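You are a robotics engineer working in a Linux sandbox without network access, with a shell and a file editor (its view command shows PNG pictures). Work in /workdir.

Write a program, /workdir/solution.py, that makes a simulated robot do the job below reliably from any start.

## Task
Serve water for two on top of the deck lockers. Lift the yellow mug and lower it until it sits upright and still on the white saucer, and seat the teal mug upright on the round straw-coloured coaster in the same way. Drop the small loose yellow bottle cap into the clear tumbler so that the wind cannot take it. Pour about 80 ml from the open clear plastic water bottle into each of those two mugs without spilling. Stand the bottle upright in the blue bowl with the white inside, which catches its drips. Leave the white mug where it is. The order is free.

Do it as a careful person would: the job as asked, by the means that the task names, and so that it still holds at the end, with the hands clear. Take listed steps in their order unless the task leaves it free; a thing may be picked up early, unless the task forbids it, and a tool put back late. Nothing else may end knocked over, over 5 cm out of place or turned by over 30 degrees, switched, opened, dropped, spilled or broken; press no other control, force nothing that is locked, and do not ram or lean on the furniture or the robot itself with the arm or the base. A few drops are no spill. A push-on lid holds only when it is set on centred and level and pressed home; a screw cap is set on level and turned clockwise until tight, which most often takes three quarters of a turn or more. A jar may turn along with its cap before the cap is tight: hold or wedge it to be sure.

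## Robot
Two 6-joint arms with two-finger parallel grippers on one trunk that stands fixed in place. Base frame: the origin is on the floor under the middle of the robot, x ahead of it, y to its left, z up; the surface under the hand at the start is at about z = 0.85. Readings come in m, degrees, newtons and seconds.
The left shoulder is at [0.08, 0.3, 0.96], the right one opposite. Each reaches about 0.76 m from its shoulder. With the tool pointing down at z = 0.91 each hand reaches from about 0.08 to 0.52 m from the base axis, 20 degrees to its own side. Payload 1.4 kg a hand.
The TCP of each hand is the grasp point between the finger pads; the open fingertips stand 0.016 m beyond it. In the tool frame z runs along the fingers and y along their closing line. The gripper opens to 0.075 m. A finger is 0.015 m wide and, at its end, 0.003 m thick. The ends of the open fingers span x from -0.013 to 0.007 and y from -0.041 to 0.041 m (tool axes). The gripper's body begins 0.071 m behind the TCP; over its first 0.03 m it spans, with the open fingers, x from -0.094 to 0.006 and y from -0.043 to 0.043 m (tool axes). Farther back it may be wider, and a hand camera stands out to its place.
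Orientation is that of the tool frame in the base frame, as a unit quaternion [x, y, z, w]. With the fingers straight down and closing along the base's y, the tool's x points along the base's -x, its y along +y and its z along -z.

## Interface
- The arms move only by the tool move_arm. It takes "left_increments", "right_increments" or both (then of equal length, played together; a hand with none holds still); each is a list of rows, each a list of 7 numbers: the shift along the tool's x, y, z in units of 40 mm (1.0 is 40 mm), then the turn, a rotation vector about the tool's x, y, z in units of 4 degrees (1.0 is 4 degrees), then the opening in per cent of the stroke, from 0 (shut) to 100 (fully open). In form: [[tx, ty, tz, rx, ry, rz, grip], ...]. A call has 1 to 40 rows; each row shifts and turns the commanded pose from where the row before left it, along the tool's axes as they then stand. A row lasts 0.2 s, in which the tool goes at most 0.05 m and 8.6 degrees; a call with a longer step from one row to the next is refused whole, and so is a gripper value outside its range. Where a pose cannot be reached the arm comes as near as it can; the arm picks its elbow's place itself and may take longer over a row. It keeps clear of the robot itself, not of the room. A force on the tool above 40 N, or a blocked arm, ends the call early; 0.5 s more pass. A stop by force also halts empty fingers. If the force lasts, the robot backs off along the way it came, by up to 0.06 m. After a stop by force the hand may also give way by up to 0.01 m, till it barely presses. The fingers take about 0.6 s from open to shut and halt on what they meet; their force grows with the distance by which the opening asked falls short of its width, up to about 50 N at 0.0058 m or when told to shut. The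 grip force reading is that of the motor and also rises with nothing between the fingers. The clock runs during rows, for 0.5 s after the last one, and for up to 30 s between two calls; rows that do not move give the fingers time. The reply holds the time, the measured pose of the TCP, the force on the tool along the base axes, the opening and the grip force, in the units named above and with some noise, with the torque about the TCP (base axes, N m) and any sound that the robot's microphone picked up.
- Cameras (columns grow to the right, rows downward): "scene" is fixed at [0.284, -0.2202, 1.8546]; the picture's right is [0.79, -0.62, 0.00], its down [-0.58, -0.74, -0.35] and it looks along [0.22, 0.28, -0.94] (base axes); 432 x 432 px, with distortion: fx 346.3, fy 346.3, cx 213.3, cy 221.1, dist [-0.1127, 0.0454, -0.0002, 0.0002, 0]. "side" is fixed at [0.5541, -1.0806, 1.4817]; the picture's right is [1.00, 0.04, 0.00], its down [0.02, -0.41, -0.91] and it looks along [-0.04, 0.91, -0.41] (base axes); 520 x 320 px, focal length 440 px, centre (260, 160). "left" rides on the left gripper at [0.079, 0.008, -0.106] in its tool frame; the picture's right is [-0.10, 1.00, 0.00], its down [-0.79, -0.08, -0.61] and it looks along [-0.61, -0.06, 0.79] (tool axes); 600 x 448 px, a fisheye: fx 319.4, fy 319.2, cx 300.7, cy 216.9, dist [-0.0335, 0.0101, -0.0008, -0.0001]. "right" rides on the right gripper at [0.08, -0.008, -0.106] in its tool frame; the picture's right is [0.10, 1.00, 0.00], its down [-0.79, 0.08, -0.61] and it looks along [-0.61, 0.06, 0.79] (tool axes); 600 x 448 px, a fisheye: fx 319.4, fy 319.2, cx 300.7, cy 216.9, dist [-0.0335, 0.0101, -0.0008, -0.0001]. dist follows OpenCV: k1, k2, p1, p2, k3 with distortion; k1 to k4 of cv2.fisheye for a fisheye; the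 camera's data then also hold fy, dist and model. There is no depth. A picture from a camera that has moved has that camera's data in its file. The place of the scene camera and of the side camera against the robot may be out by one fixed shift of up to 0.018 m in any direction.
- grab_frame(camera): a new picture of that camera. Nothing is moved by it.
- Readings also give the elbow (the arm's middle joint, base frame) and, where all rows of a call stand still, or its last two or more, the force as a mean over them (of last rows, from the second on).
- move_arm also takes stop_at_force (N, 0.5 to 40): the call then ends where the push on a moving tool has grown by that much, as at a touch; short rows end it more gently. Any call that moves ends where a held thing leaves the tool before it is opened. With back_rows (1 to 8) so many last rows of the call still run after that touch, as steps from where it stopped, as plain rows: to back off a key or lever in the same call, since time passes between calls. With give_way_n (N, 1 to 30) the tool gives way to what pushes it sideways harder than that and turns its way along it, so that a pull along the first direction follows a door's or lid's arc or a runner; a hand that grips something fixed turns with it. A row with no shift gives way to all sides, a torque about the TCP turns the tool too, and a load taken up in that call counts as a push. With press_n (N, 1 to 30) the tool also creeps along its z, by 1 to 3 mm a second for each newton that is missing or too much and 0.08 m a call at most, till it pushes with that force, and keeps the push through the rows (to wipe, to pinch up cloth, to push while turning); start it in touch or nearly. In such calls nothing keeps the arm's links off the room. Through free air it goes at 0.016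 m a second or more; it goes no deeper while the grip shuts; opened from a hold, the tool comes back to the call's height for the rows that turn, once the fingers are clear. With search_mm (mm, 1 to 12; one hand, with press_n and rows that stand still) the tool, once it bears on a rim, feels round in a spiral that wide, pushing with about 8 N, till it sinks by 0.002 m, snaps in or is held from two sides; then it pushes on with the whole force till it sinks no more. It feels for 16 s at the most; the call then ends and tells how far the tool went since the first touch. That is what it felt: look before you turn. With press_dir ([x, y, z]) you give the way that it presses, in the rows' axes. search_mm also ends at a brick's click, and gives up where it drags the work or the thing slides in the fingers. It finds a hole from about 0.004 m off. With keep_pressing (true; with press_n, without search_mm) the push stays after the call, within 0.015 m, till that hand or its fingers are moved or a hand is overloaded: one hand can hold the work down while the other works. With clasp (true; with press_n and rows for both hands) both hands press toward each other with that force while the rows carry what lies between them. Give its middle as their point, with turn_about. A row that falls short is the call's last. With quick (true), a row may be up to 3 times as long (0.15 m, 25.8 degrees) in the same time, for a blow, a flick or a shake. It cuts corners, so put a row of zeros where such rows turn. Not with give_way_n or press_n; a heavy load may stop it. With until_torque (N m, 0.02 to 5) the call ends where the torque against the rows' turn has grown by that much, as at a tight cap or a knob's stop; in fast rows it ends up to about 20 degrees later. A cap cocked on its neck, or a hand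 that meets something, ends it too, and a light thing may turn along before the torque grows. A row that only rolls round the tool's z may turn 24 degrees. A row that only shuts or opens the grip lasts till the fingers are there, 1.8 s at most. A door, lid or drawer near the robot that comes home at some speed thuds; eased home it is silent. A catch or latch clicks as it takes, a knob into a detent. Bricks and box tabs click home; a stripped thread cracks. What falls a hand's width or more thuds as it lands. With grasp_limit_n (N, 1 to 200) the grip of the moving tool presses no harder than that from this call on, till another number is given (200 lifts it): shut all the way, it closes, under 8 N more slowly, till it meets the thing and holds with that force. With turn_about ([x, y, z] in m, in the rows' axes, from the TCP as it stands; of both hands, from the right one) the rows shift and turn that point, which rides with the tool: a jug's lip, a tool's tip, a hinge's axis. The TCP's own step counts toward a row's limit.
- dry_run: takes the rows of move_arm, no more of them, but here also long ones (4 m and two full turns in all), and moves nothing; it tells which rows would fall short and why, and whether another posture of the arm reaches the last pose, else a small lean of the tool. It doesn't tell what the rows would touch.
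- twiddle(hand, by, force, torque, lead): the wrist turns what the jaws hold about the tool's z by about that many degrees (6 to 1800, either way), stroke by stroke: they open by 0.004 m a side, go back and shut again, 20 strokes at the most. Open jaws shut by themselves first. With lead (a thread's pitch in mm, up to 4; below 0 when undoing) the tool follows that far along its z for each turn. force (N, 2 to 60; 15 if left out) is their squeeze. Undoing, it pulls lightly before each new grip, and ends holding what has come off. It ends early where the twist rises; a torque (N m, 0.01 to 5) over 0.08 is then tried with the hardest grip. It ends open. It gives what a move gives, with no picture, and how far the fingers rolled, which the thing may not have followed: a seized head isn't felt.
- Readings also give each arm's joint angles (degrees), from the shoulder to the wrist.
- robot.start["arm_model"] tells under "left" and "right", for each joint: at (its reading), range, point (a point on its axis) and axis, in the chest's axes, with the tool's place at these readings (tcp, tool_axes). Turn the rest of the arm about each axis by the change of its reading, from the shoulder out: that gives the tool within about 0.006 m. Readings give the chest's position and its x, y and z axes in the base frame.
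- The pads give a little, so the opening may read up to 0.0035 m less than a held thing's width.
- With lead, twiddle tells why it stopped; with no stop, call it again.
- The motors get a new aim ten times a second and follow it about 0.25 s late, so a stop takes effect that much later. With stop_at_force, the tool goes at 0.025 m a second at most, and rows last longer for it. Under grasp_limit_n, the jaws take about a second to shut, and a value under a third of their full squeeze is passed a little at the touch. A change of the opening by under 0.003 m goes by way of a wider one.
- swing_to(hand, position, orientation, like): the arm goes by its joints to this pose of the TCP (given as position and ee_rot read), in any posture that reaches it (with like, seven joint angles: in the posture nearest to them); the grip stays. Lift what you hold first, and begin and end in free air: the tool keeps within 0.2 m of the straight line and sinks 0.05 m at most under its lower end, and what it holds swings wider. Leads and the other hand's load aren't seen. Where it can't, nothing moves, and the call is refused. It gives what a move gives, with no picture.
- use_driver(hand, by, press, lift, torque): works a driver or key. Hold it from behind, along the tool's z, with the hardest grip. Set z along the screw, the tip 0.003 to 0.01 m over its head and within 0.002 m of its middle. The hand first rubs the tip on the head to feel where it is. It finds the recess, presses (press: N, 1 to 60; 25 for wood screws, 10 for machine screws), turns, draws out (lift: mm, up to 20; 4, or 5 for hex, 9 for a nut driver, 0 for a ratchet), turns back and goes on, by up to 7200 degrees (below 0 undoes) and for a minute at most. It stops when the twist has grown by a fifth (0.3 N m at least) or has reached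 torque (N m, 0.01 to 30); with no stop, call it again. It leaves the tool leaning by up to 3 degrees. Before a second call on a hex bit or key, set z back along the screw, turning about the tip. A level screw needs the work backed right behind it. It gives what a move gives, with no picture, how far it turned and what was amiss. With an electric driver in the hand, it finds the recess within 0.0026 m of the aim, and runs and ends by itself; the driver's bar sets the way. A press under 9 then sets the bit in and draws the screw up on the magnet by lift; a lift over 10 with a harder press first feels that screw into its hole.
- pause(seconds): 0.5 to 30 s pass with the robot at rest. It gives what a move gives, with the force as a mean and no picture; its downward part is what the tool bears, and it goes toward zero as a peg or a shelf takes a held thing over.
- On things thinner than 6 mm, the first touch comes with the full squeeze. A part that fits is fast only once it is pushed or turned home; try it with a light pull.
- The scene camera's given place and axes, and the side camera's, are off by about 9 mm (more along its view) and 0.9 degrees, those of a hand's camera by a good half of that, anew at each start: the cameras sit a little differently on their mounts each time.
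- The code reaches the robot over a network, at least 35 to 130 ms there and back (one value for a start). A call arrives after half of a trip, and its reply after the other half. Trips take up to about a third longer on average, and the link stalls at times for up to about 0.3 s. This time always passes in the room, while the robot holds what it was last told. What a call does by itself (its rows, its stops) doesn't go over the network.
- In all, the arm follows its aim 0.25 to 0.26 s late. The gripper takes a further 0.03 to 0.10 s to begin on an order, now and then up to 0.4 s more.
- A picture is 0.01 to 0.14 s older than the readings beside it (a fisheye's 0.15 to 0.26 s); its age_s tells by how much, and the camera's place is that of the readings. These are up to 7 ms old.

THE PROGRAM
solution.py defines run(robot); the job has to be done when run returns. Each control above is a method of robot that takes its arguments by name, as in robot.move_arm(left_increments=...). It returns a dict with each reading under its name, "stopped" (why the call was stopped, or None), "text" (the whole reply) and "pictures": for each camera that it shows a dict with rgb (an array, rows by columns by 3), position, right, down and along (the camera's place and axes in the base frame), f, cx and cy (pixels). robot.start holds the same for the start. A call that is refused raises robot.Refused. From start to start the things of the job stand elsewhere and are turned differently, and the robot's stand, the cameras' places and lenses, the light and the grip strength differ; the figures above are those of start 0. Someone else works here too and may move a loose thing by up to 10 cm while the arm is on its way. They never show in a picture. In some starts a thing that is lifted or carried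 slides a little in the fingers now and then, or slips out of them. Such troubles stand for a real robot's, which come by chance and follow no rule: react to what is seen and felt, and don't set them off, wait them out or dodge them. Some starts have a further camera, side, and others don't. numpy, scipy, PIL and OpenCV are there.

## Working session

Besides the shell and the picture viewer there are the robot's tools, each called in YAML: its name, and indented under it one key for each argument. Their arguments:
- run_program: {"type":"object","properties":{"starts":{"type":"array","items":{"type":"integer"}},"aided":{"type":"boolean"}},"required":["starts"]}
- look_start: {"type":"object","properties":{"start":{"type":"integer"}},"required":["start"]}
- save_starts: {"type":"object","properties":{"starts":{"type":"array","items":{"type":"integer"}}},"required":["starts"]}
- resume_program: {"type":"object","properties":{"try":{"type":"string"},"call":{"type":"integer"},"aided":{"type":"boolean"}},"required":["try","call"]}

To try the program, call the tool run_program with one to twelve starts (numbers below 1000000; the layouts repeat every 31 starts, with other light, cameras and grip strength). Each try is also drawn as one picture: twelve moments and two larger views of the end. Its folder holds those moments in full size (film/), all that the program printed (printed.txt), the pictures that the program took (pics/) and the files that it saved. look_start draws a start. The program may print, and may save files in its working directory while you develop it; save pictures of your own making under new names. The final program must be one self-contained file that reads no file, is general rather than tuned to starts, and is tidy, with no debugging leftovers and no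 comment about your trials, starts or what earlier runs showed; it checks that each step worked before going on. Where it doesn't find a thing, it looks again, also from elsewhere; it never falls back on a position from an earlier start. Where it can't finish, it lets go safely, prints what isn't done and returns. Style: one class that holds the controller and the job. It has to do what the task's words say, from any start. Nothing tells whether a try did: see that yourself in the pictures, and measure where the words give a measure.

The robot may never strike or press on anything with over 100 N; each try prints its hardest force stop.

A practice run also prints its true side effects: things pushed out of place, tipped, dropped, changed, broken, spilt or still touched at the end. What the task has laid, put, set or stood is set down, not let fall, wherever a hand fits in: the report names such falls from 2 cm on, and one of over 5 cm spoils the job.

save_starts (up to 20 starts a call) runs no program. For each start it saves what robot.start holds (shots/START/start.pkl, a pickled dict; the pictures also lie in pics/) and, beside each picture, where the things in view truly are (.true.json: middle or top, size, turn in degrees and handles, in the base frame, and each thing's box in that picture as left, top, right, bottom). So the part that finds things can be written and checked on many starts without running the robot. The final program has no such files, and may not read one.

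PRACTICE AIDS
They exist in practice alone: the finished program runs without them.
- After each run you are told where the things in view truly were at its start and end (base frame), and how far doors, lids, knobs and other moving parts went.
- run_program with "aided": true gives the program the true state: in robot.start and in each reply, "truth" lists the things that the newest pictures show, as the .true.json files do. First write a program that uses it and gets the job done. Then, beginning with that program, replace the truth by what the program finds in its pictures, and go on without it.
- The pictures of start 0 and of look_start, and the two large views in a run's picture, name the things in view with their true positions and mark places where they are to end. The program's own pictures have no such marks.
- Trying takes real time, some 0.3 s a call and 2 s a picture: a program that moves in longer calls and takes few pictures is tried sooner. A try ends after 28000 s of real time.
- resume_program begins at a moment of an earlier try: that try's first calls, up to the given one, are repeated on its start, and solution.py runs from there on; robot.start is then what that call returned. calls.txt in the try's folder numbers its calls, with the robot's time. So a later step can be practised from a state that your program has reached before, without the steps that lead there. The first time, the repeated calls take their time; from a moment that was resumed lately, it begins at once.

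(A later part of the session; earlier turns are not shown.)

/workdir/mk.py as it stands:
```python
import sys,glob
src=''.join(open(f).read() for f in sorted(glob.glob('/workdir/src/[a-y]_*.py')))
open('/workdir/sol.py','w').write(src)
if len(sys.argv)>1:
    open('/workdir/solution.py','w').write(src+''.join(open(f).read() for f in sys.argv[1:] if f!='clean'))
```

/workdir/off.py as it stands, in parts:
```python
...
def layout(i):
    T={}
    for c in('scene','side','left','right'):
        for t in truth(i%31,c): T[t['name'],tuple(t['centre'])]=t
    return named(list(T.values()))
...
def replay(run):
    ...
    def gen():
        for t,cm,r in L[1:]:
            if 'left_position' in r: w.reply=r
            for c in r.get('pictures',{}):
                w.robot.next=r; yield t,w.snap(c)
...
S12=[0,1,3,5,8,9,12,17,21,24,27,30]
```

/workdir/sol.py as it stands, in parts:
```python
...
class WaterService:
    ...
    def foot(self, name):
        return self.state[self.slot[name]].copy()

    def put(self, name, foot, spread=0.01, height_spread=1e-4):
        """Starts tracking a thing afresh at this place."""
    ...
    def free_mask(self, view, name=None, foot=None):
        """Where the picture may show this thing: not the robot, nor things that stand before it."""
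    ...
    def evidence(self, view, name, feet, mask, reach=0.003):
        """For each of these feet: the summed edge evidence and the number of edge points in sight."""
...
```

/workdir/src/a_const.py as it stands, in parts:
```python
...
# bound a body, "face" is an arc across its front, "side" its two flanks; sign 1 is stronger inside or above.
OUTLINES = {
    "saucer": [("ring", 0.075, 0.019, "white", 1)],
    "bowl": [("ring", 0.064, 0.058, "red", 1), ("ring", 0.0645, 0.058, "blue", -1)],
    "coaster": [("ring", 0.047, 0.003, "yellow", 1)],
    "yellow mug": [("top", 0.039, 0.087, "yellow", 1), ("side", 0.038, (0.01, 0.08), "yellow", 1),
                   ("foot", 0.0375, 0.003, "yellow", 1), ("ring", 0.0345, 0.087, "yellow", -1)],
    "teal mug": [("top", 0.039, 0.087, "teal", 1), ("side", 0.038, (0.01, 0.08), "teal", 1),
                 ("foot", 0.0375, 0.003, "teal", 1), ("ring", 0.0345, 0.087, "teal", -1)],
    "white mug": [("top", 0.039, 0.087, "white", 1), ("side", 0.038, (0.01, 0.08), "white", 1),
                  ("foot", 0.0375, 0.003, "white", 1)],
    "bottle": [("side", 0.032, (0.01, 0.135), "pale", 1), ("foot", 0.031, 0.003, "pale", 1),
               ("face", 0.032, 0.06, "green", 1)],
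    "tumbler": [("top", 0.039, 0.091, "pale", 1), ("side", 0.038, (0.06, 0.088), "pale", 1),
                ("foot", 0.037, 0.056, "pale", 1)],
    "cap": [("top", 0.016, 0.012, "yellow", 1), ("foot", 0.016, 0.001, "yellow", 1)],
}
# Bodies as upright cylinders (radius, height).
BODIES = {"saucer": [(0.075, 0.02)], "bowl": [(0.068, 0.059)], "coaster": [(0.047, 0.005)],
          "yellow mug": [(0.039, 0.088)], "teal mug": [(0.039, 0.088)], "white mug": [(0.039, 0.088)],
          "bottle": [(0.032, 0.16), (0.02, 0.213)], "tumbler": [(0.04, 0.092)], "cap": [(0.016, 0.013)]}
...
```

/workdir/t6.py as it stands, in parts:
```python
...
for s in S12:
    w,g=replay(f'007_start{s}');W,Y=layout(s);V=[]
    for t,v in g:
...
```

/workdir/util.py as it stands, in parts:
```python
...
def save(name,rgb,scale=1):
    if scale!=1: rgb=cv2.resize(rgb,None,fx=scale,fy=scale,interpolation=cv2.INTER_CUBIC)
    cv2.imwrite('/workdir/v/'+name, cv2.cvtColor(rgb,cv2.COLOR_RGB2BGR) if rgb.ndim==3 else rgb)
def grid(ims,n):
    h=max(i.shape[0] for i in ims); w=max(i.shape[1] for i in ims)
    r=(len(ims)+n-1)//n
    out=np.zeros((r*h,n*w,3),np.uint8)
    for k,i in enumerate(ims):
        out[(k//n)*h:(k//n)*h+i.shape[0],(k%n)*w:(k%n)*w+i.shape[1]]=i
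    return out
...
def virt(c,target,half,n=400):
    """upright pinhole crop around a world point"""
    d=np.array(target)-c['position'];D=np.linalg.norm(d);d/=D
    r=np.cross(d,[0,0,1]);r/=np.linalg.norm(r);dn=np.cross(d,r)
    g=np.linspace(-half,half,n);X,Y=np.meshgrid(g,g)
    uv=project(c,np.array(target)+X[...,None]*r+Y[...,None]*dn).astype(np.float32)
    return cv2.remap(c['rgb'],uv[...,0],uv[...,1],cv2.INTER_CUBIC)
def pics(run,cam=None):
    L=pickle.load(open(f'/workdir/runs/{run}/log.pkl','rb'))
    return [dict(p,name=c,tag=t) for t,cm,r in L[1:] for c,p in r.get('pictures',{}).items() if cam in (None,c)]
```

View /workdir/v/a.png

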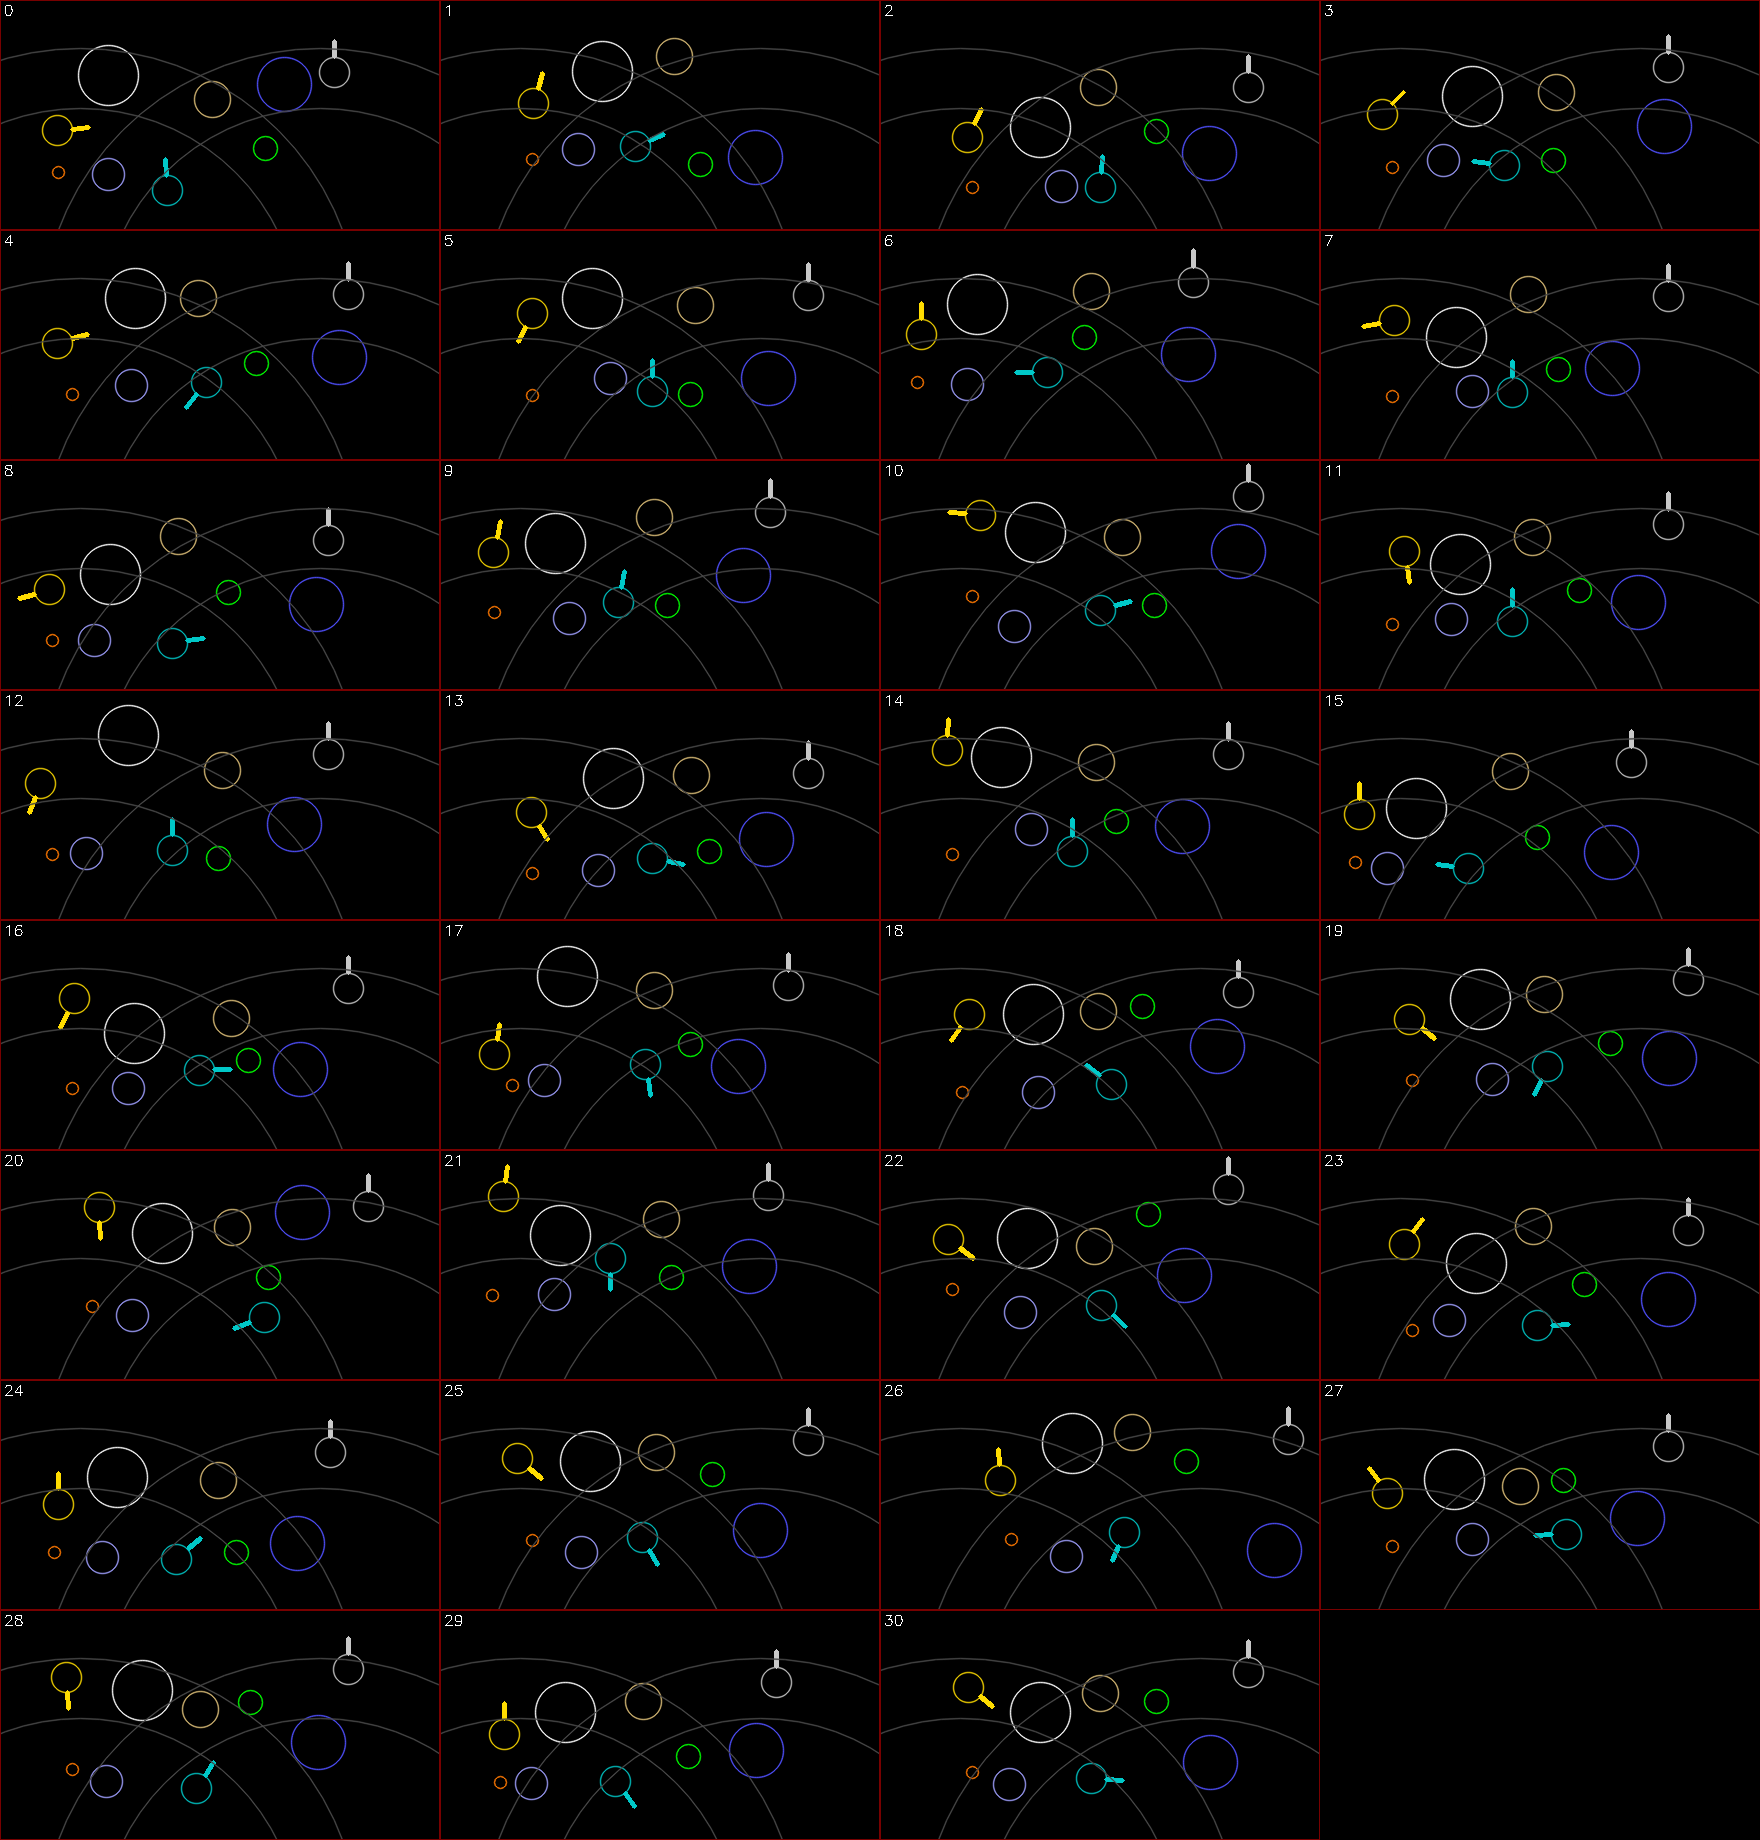

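View /workdir/v/b.png

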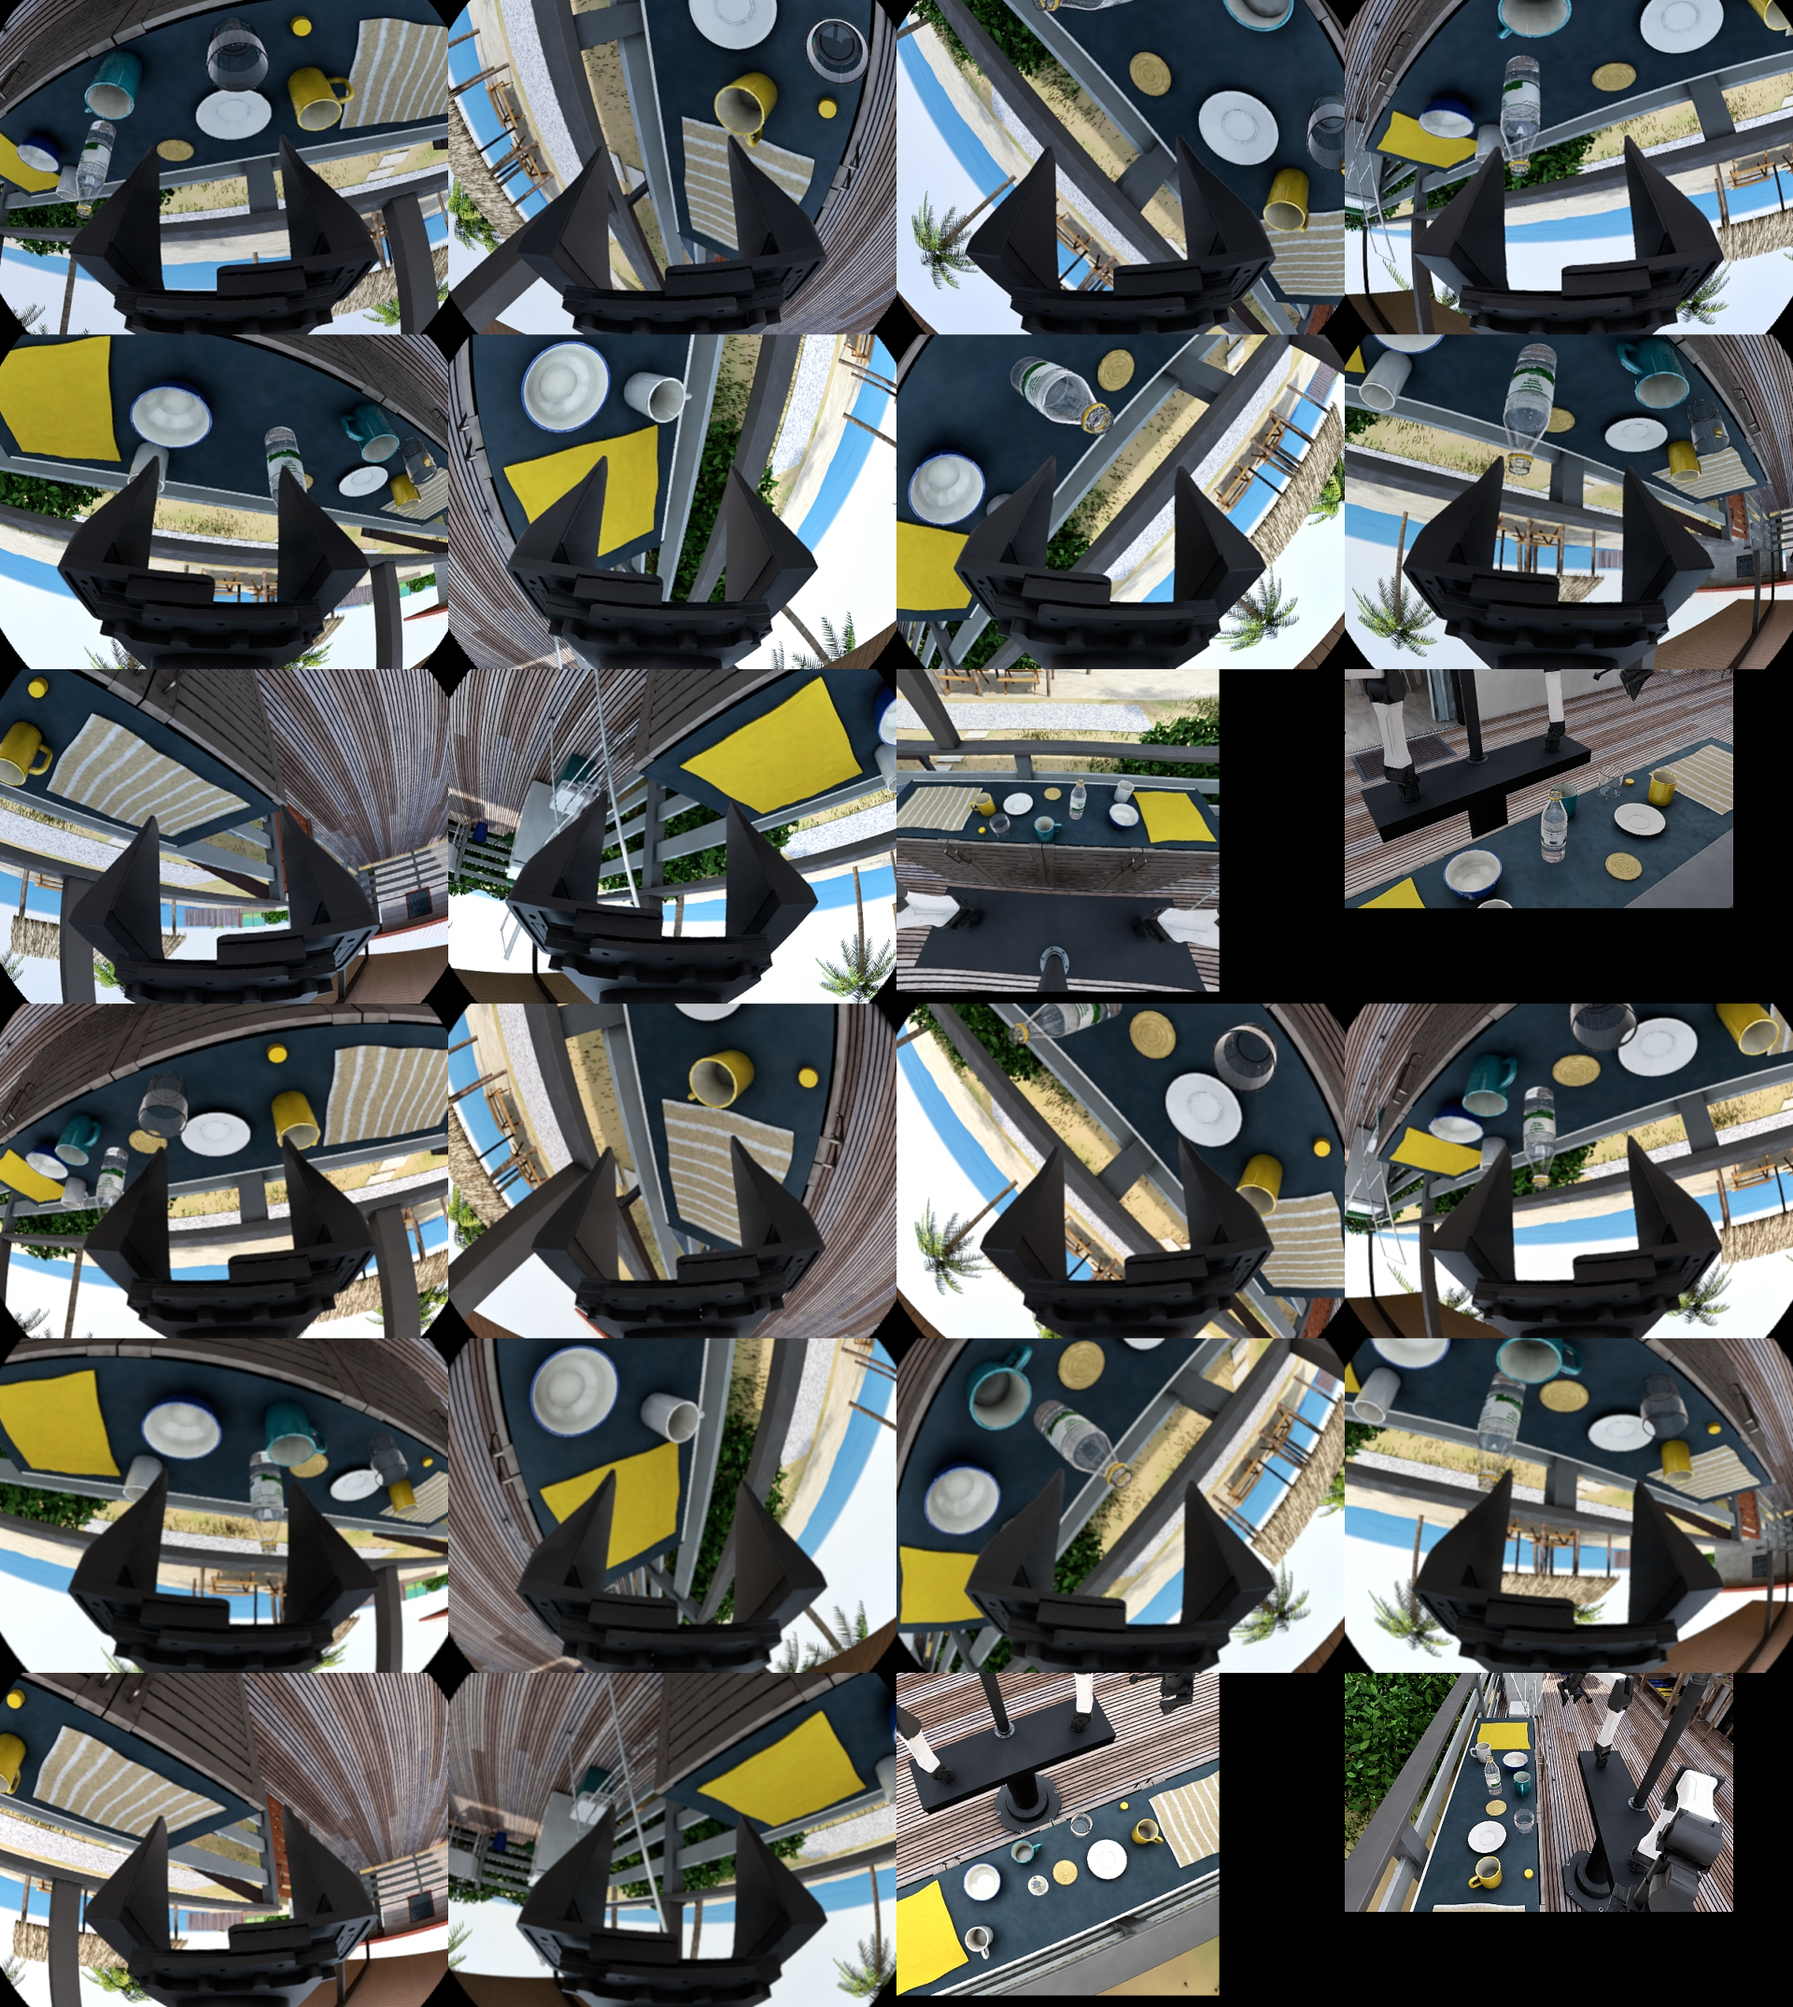

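```bash
cd /workdir; cat > t8.py <<'E'
from off import *
from util import *
P=pics('006_start0','left')
print([p['tag'] for p in P],P[0]['position'])
sel=[P[1],P[5],P[7],P[-2],P[-1]]
A=[virt(p,[.423,.082,.93],.085,300) for p in sel]
B=[]
for a in A:
    f=cv2.GaussianBlur(a.astype(np.float32),(0,0),1.5)+4;l=np.log(f[...,2]/f[...,0])
    B.append(np.repeat(np.clip((l+.15)*500,0,255).astype(np.uint8)[...,None],3,2))
save('b.png',grid([(255*(a/255)**.6).astype(np.uint8) for a in A]+B,5))
E
python t8.py
```

```text
['t68', 't75', 'pour', 'pour', 'pour', 'pour', 'pour', 'pour', 'pour', 'end'] [0.4 0.2 1.2]
```

View /workdir/v/b.png

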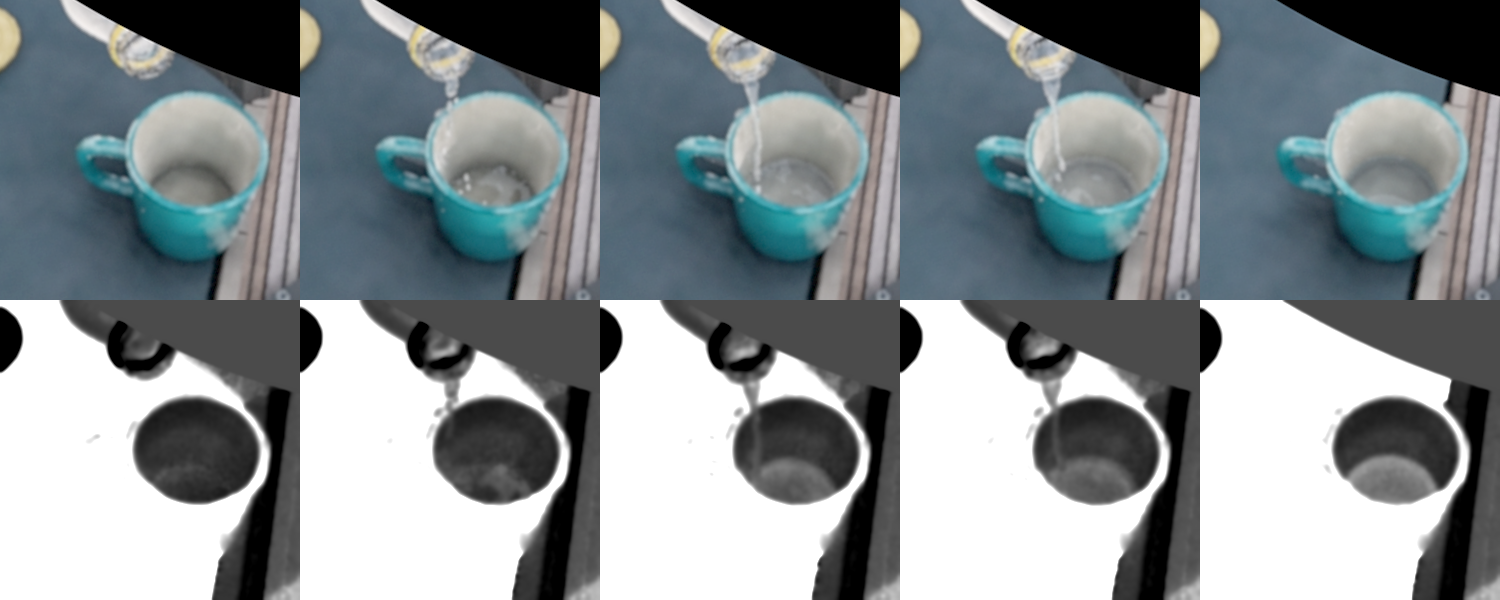

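```bash
cd /workdir; python - <<'E'
import re
s=open('src/a_const.py').read()
a=s.index('OUTLINES = {');b=s.index('# Bodies as')
s=s[:a]+'''OUTLINES = {
    "bowl": [("ring", 0.0649, 0.0561, "red", 1), ("ring", 0.0636, 0.0566, "blue", -1)],
    "saucer": [("ring", 0.0753, 0.0189, "white", 1)],
    "yellow mug": [("top", 0.0396, 0.089, "yellow", 1), ("side", 0.038, (0.01, 0.08), "yellow", 1),
                   ("foot", 0.0365, 0.0025, "yellow", 1), ("ring", 0.0346, 0.0864, "yellow", -1)],
    "teal mug": [("top", 0.0396, 0.089, "teal", 1), ("side", 0.038, (0.01, 0.08), "teal", 1),
                 ("foot", 0.0365, 0.0025, "teal", 1), ("ring", 0.0353, 0.0869, "teal", -1)],
    "coaster": [("ring", 0.0475, 0.0024, "yellow", 1)],
    "bottle": [("side", 0.0323, (0.01, 0.135), "pale", 1), ("foot", 0.0312, 0.002, "pale", 1),
               ("face", 0.0327, 0.0619, "green", 1)],
    "white mug": [("top", 0.0398, 0.0884, "white", 1), ("side", 0.0384, (0.01, 0.08), "white", 1),
                  ("foot", 0.0371, 0.0023, "white", 1)],
    "cap": [("top", 0.0152, 0.0112, "yellow", 1), ("foot", 0.0151, 0.0, "yellow", 1)],
    "tumbler": [("top", 0.0378, 0.09, "pale", 1), ("side", 0.0394, (0.06, 0.088), "pale", 1),
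                ("foot", 0.0384, 0.0513, "pale", 1)],
}
'''+s[b:]
open('src/a_const.py','w').write(s)
E
cat > src/d_find.py <<'E'
    # ------------------------------------------------------------------ finding things

    @staticmethod
    def lattice(centre, half, step):
        x, y = np.meshgrid(*(np.arange(-int(size / step), int(size / step) + 1) * step for size in half))
        return centre + np.stack([x.ravel(), y.ravel(), 0 * x.ravel()], -1)

    def match(self, views, name, feet, masks, reach):
        """How well a thing would fit the pictures at each of these feet: up to 1, and 0 where it is unseen."""
        results = [self.evidence(view, name, feet, mask, reach) for view, mask in zip(views, masks)]
        total, count = np.sum(results, axis=0)
        return total / (count + 4 * len(OUTLINES[name]) + 6), count

    def search(self, name, views, centre, half):
        """The best vacant place for a thing within a rectangle, and its match."""
        masks = [self.free_mask(view, name) for view in views]
        feet = self.lattice(centre, half, 0.008)
        for other in self.known:
            if other != name and abs(self.foot(other)[2] - centre[2]) < 0.003:
                least = min(BODIES[name][0][0], 0.065) + min(BODIES[other][0][0], 0.065) - 0.02
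                feet = feet[np.hypot(*(feet - self.foot(other))[:, :2].T) > least]
        best = feet[np.argsort(-self.match(views, name, feet, masks, 0.006)[0])[:12]]
        feet = np.concatenate([self.lattice(foot, (0.006, 0.006), 0.002) for foot in best])
        scores = self.match(views, name, feet, masks, 0.003)[0]
        return feet[scores.argmax()], scores.max()

E
python mk.py; cat > t9.py <<'E'
from off import *
import sys
C=np.array([.61,-.02,.85]);H=(.25,.57)
for s in S12:
    w,g=replay(f'007_start{s}');W,Y=layout(s)
    for t,v in g:
        if t=='park' and v['camera']=='scene':
            t0=time.time();o=[]
            for n in OUTLINES:
                f,sc=w.search(n,[v],C,H);e=np.linalg.norm((f-W[n])[:2])*1000
                f2,sc2=(f,0)
                o.append(f'{n[:3]} {sc:.2f} {e:3.0f}'+('!' if e>40 else ' '))
                if sc>.35:w.put(n,f,.02)
            print(s,' '.join(o),'%.1f'%(time.time()-t0));break
E
python t9.py
```

```text
0 bow 0.74  24  sau 0.76  16  yel 0.46  19  tea 0.51  22  coa 0.69  21  bot 0.63  22  whi 0.70  28  cap 0.69  22  tum 0.72  22  3.8Traceback (most recent call last):
  File "/workdir/t9.py", line 10, in <module>
    f,sc=w.search(n,[v],C,H);e=np.linalg.norm((f-W[n])[:2])*1000
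                                                 ~^^^
KeyError: 'white mug'
```

```bash
cd /workdir; sed -i "s/np.linalg.norm((f-W\[n\])\[:2\])/np.linalg.norm((f-W.get(n,f*0))[:2])/" t9.py; python t9.py
```

```text
0 bow 0.74  24  sau 0.76  16  yel 0.46  19  tea 0.51  22  coa 0.69  21  bot 0.63  22  whi 0.70  28  cap 0.69  22  tum 0.72  22  3.7
1 bow 0.78  27  sau 0.76  25  yel 0.60  24  tea 0.45  23  coa 0.71  28  bot 0.63  22  whi 0.66 864! cap 0.69  22  tum 0.73  26  3.5
3 bow 0.78  29  sau 0.76  31  yel 0.55  31  tea 0.47  29  coa 0.71  30  bot 0.52  26  whi 0.70  27  cap 0.69  33  tum 0.73  33  3.0
5 bow 0.80   7  sau 0.76  10  yel 0.55  13  tea 0.50  13  coa 0.71   6  bot 0.63   7  whi 0.64   6  cap 0.69  18  tum 0.72  11  3.1
8 bow 0.72  16  sau 0.76  28  yel 0.46  33  tea 0.48  19  coa 0.68  28  bot 0.69  21  whi 0.66  20  cap 0.69  29  tum 0.69  25  3.0
9 bow 0.77  24  sau 0.76  24  yel 0.42  27  tea 0.38  16  coa 0.67  26  bot 0.57  17  whi 0.68  34  cap 0.69  20  tum 0.46 276! 2.8
12 bow 0.76   8  sau 0.76   9  yel 0.48   7  tea 0.41   8  coa 0.71   7  bot 0.51   8  whi 0.72   6  cap 0.69   8  tum 0.72   9  2.8
17 bow 0.78   4  sau 0.76   8  yel 0.53   7  tea 0.49   7  coa 0.67   5  bot 0.50   2  whi 0.45   2  cap 0.62  10  tum 0.70  10  2.8
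21 bow 0.74  36  sau 0.76  35  yel 0.51  35  tea 0.41  32  coa 0.67  35  bot 0.53 322! whi 0.70  34  cap 0.69  36  tum 0.72  37  2.9
24 bow 0.77  12  sau 0.76  16  yel 0.51  14  tea 0.47   9  coa 0.70  11  bot 0.70   6  whi 0.66  27  cap 0.69  11  tum 0.53  75! 3.4
27 bow 0.79  20  sau 0.76  18  yel 0.59  16  tea 0.50  19  coa 0.73  18  bot 0.53  33  whi 0.69  20  cap 0.69  19  tum 0.68  13  3.2
30 bow 0.78  14  sau 0.76   8  yel 0.55   6  tea 0.47  10  coa 0.71  10  bot 0.53  14  whi 0.67  12  cap 0.69   6  tum 0.73  10  3.1
```

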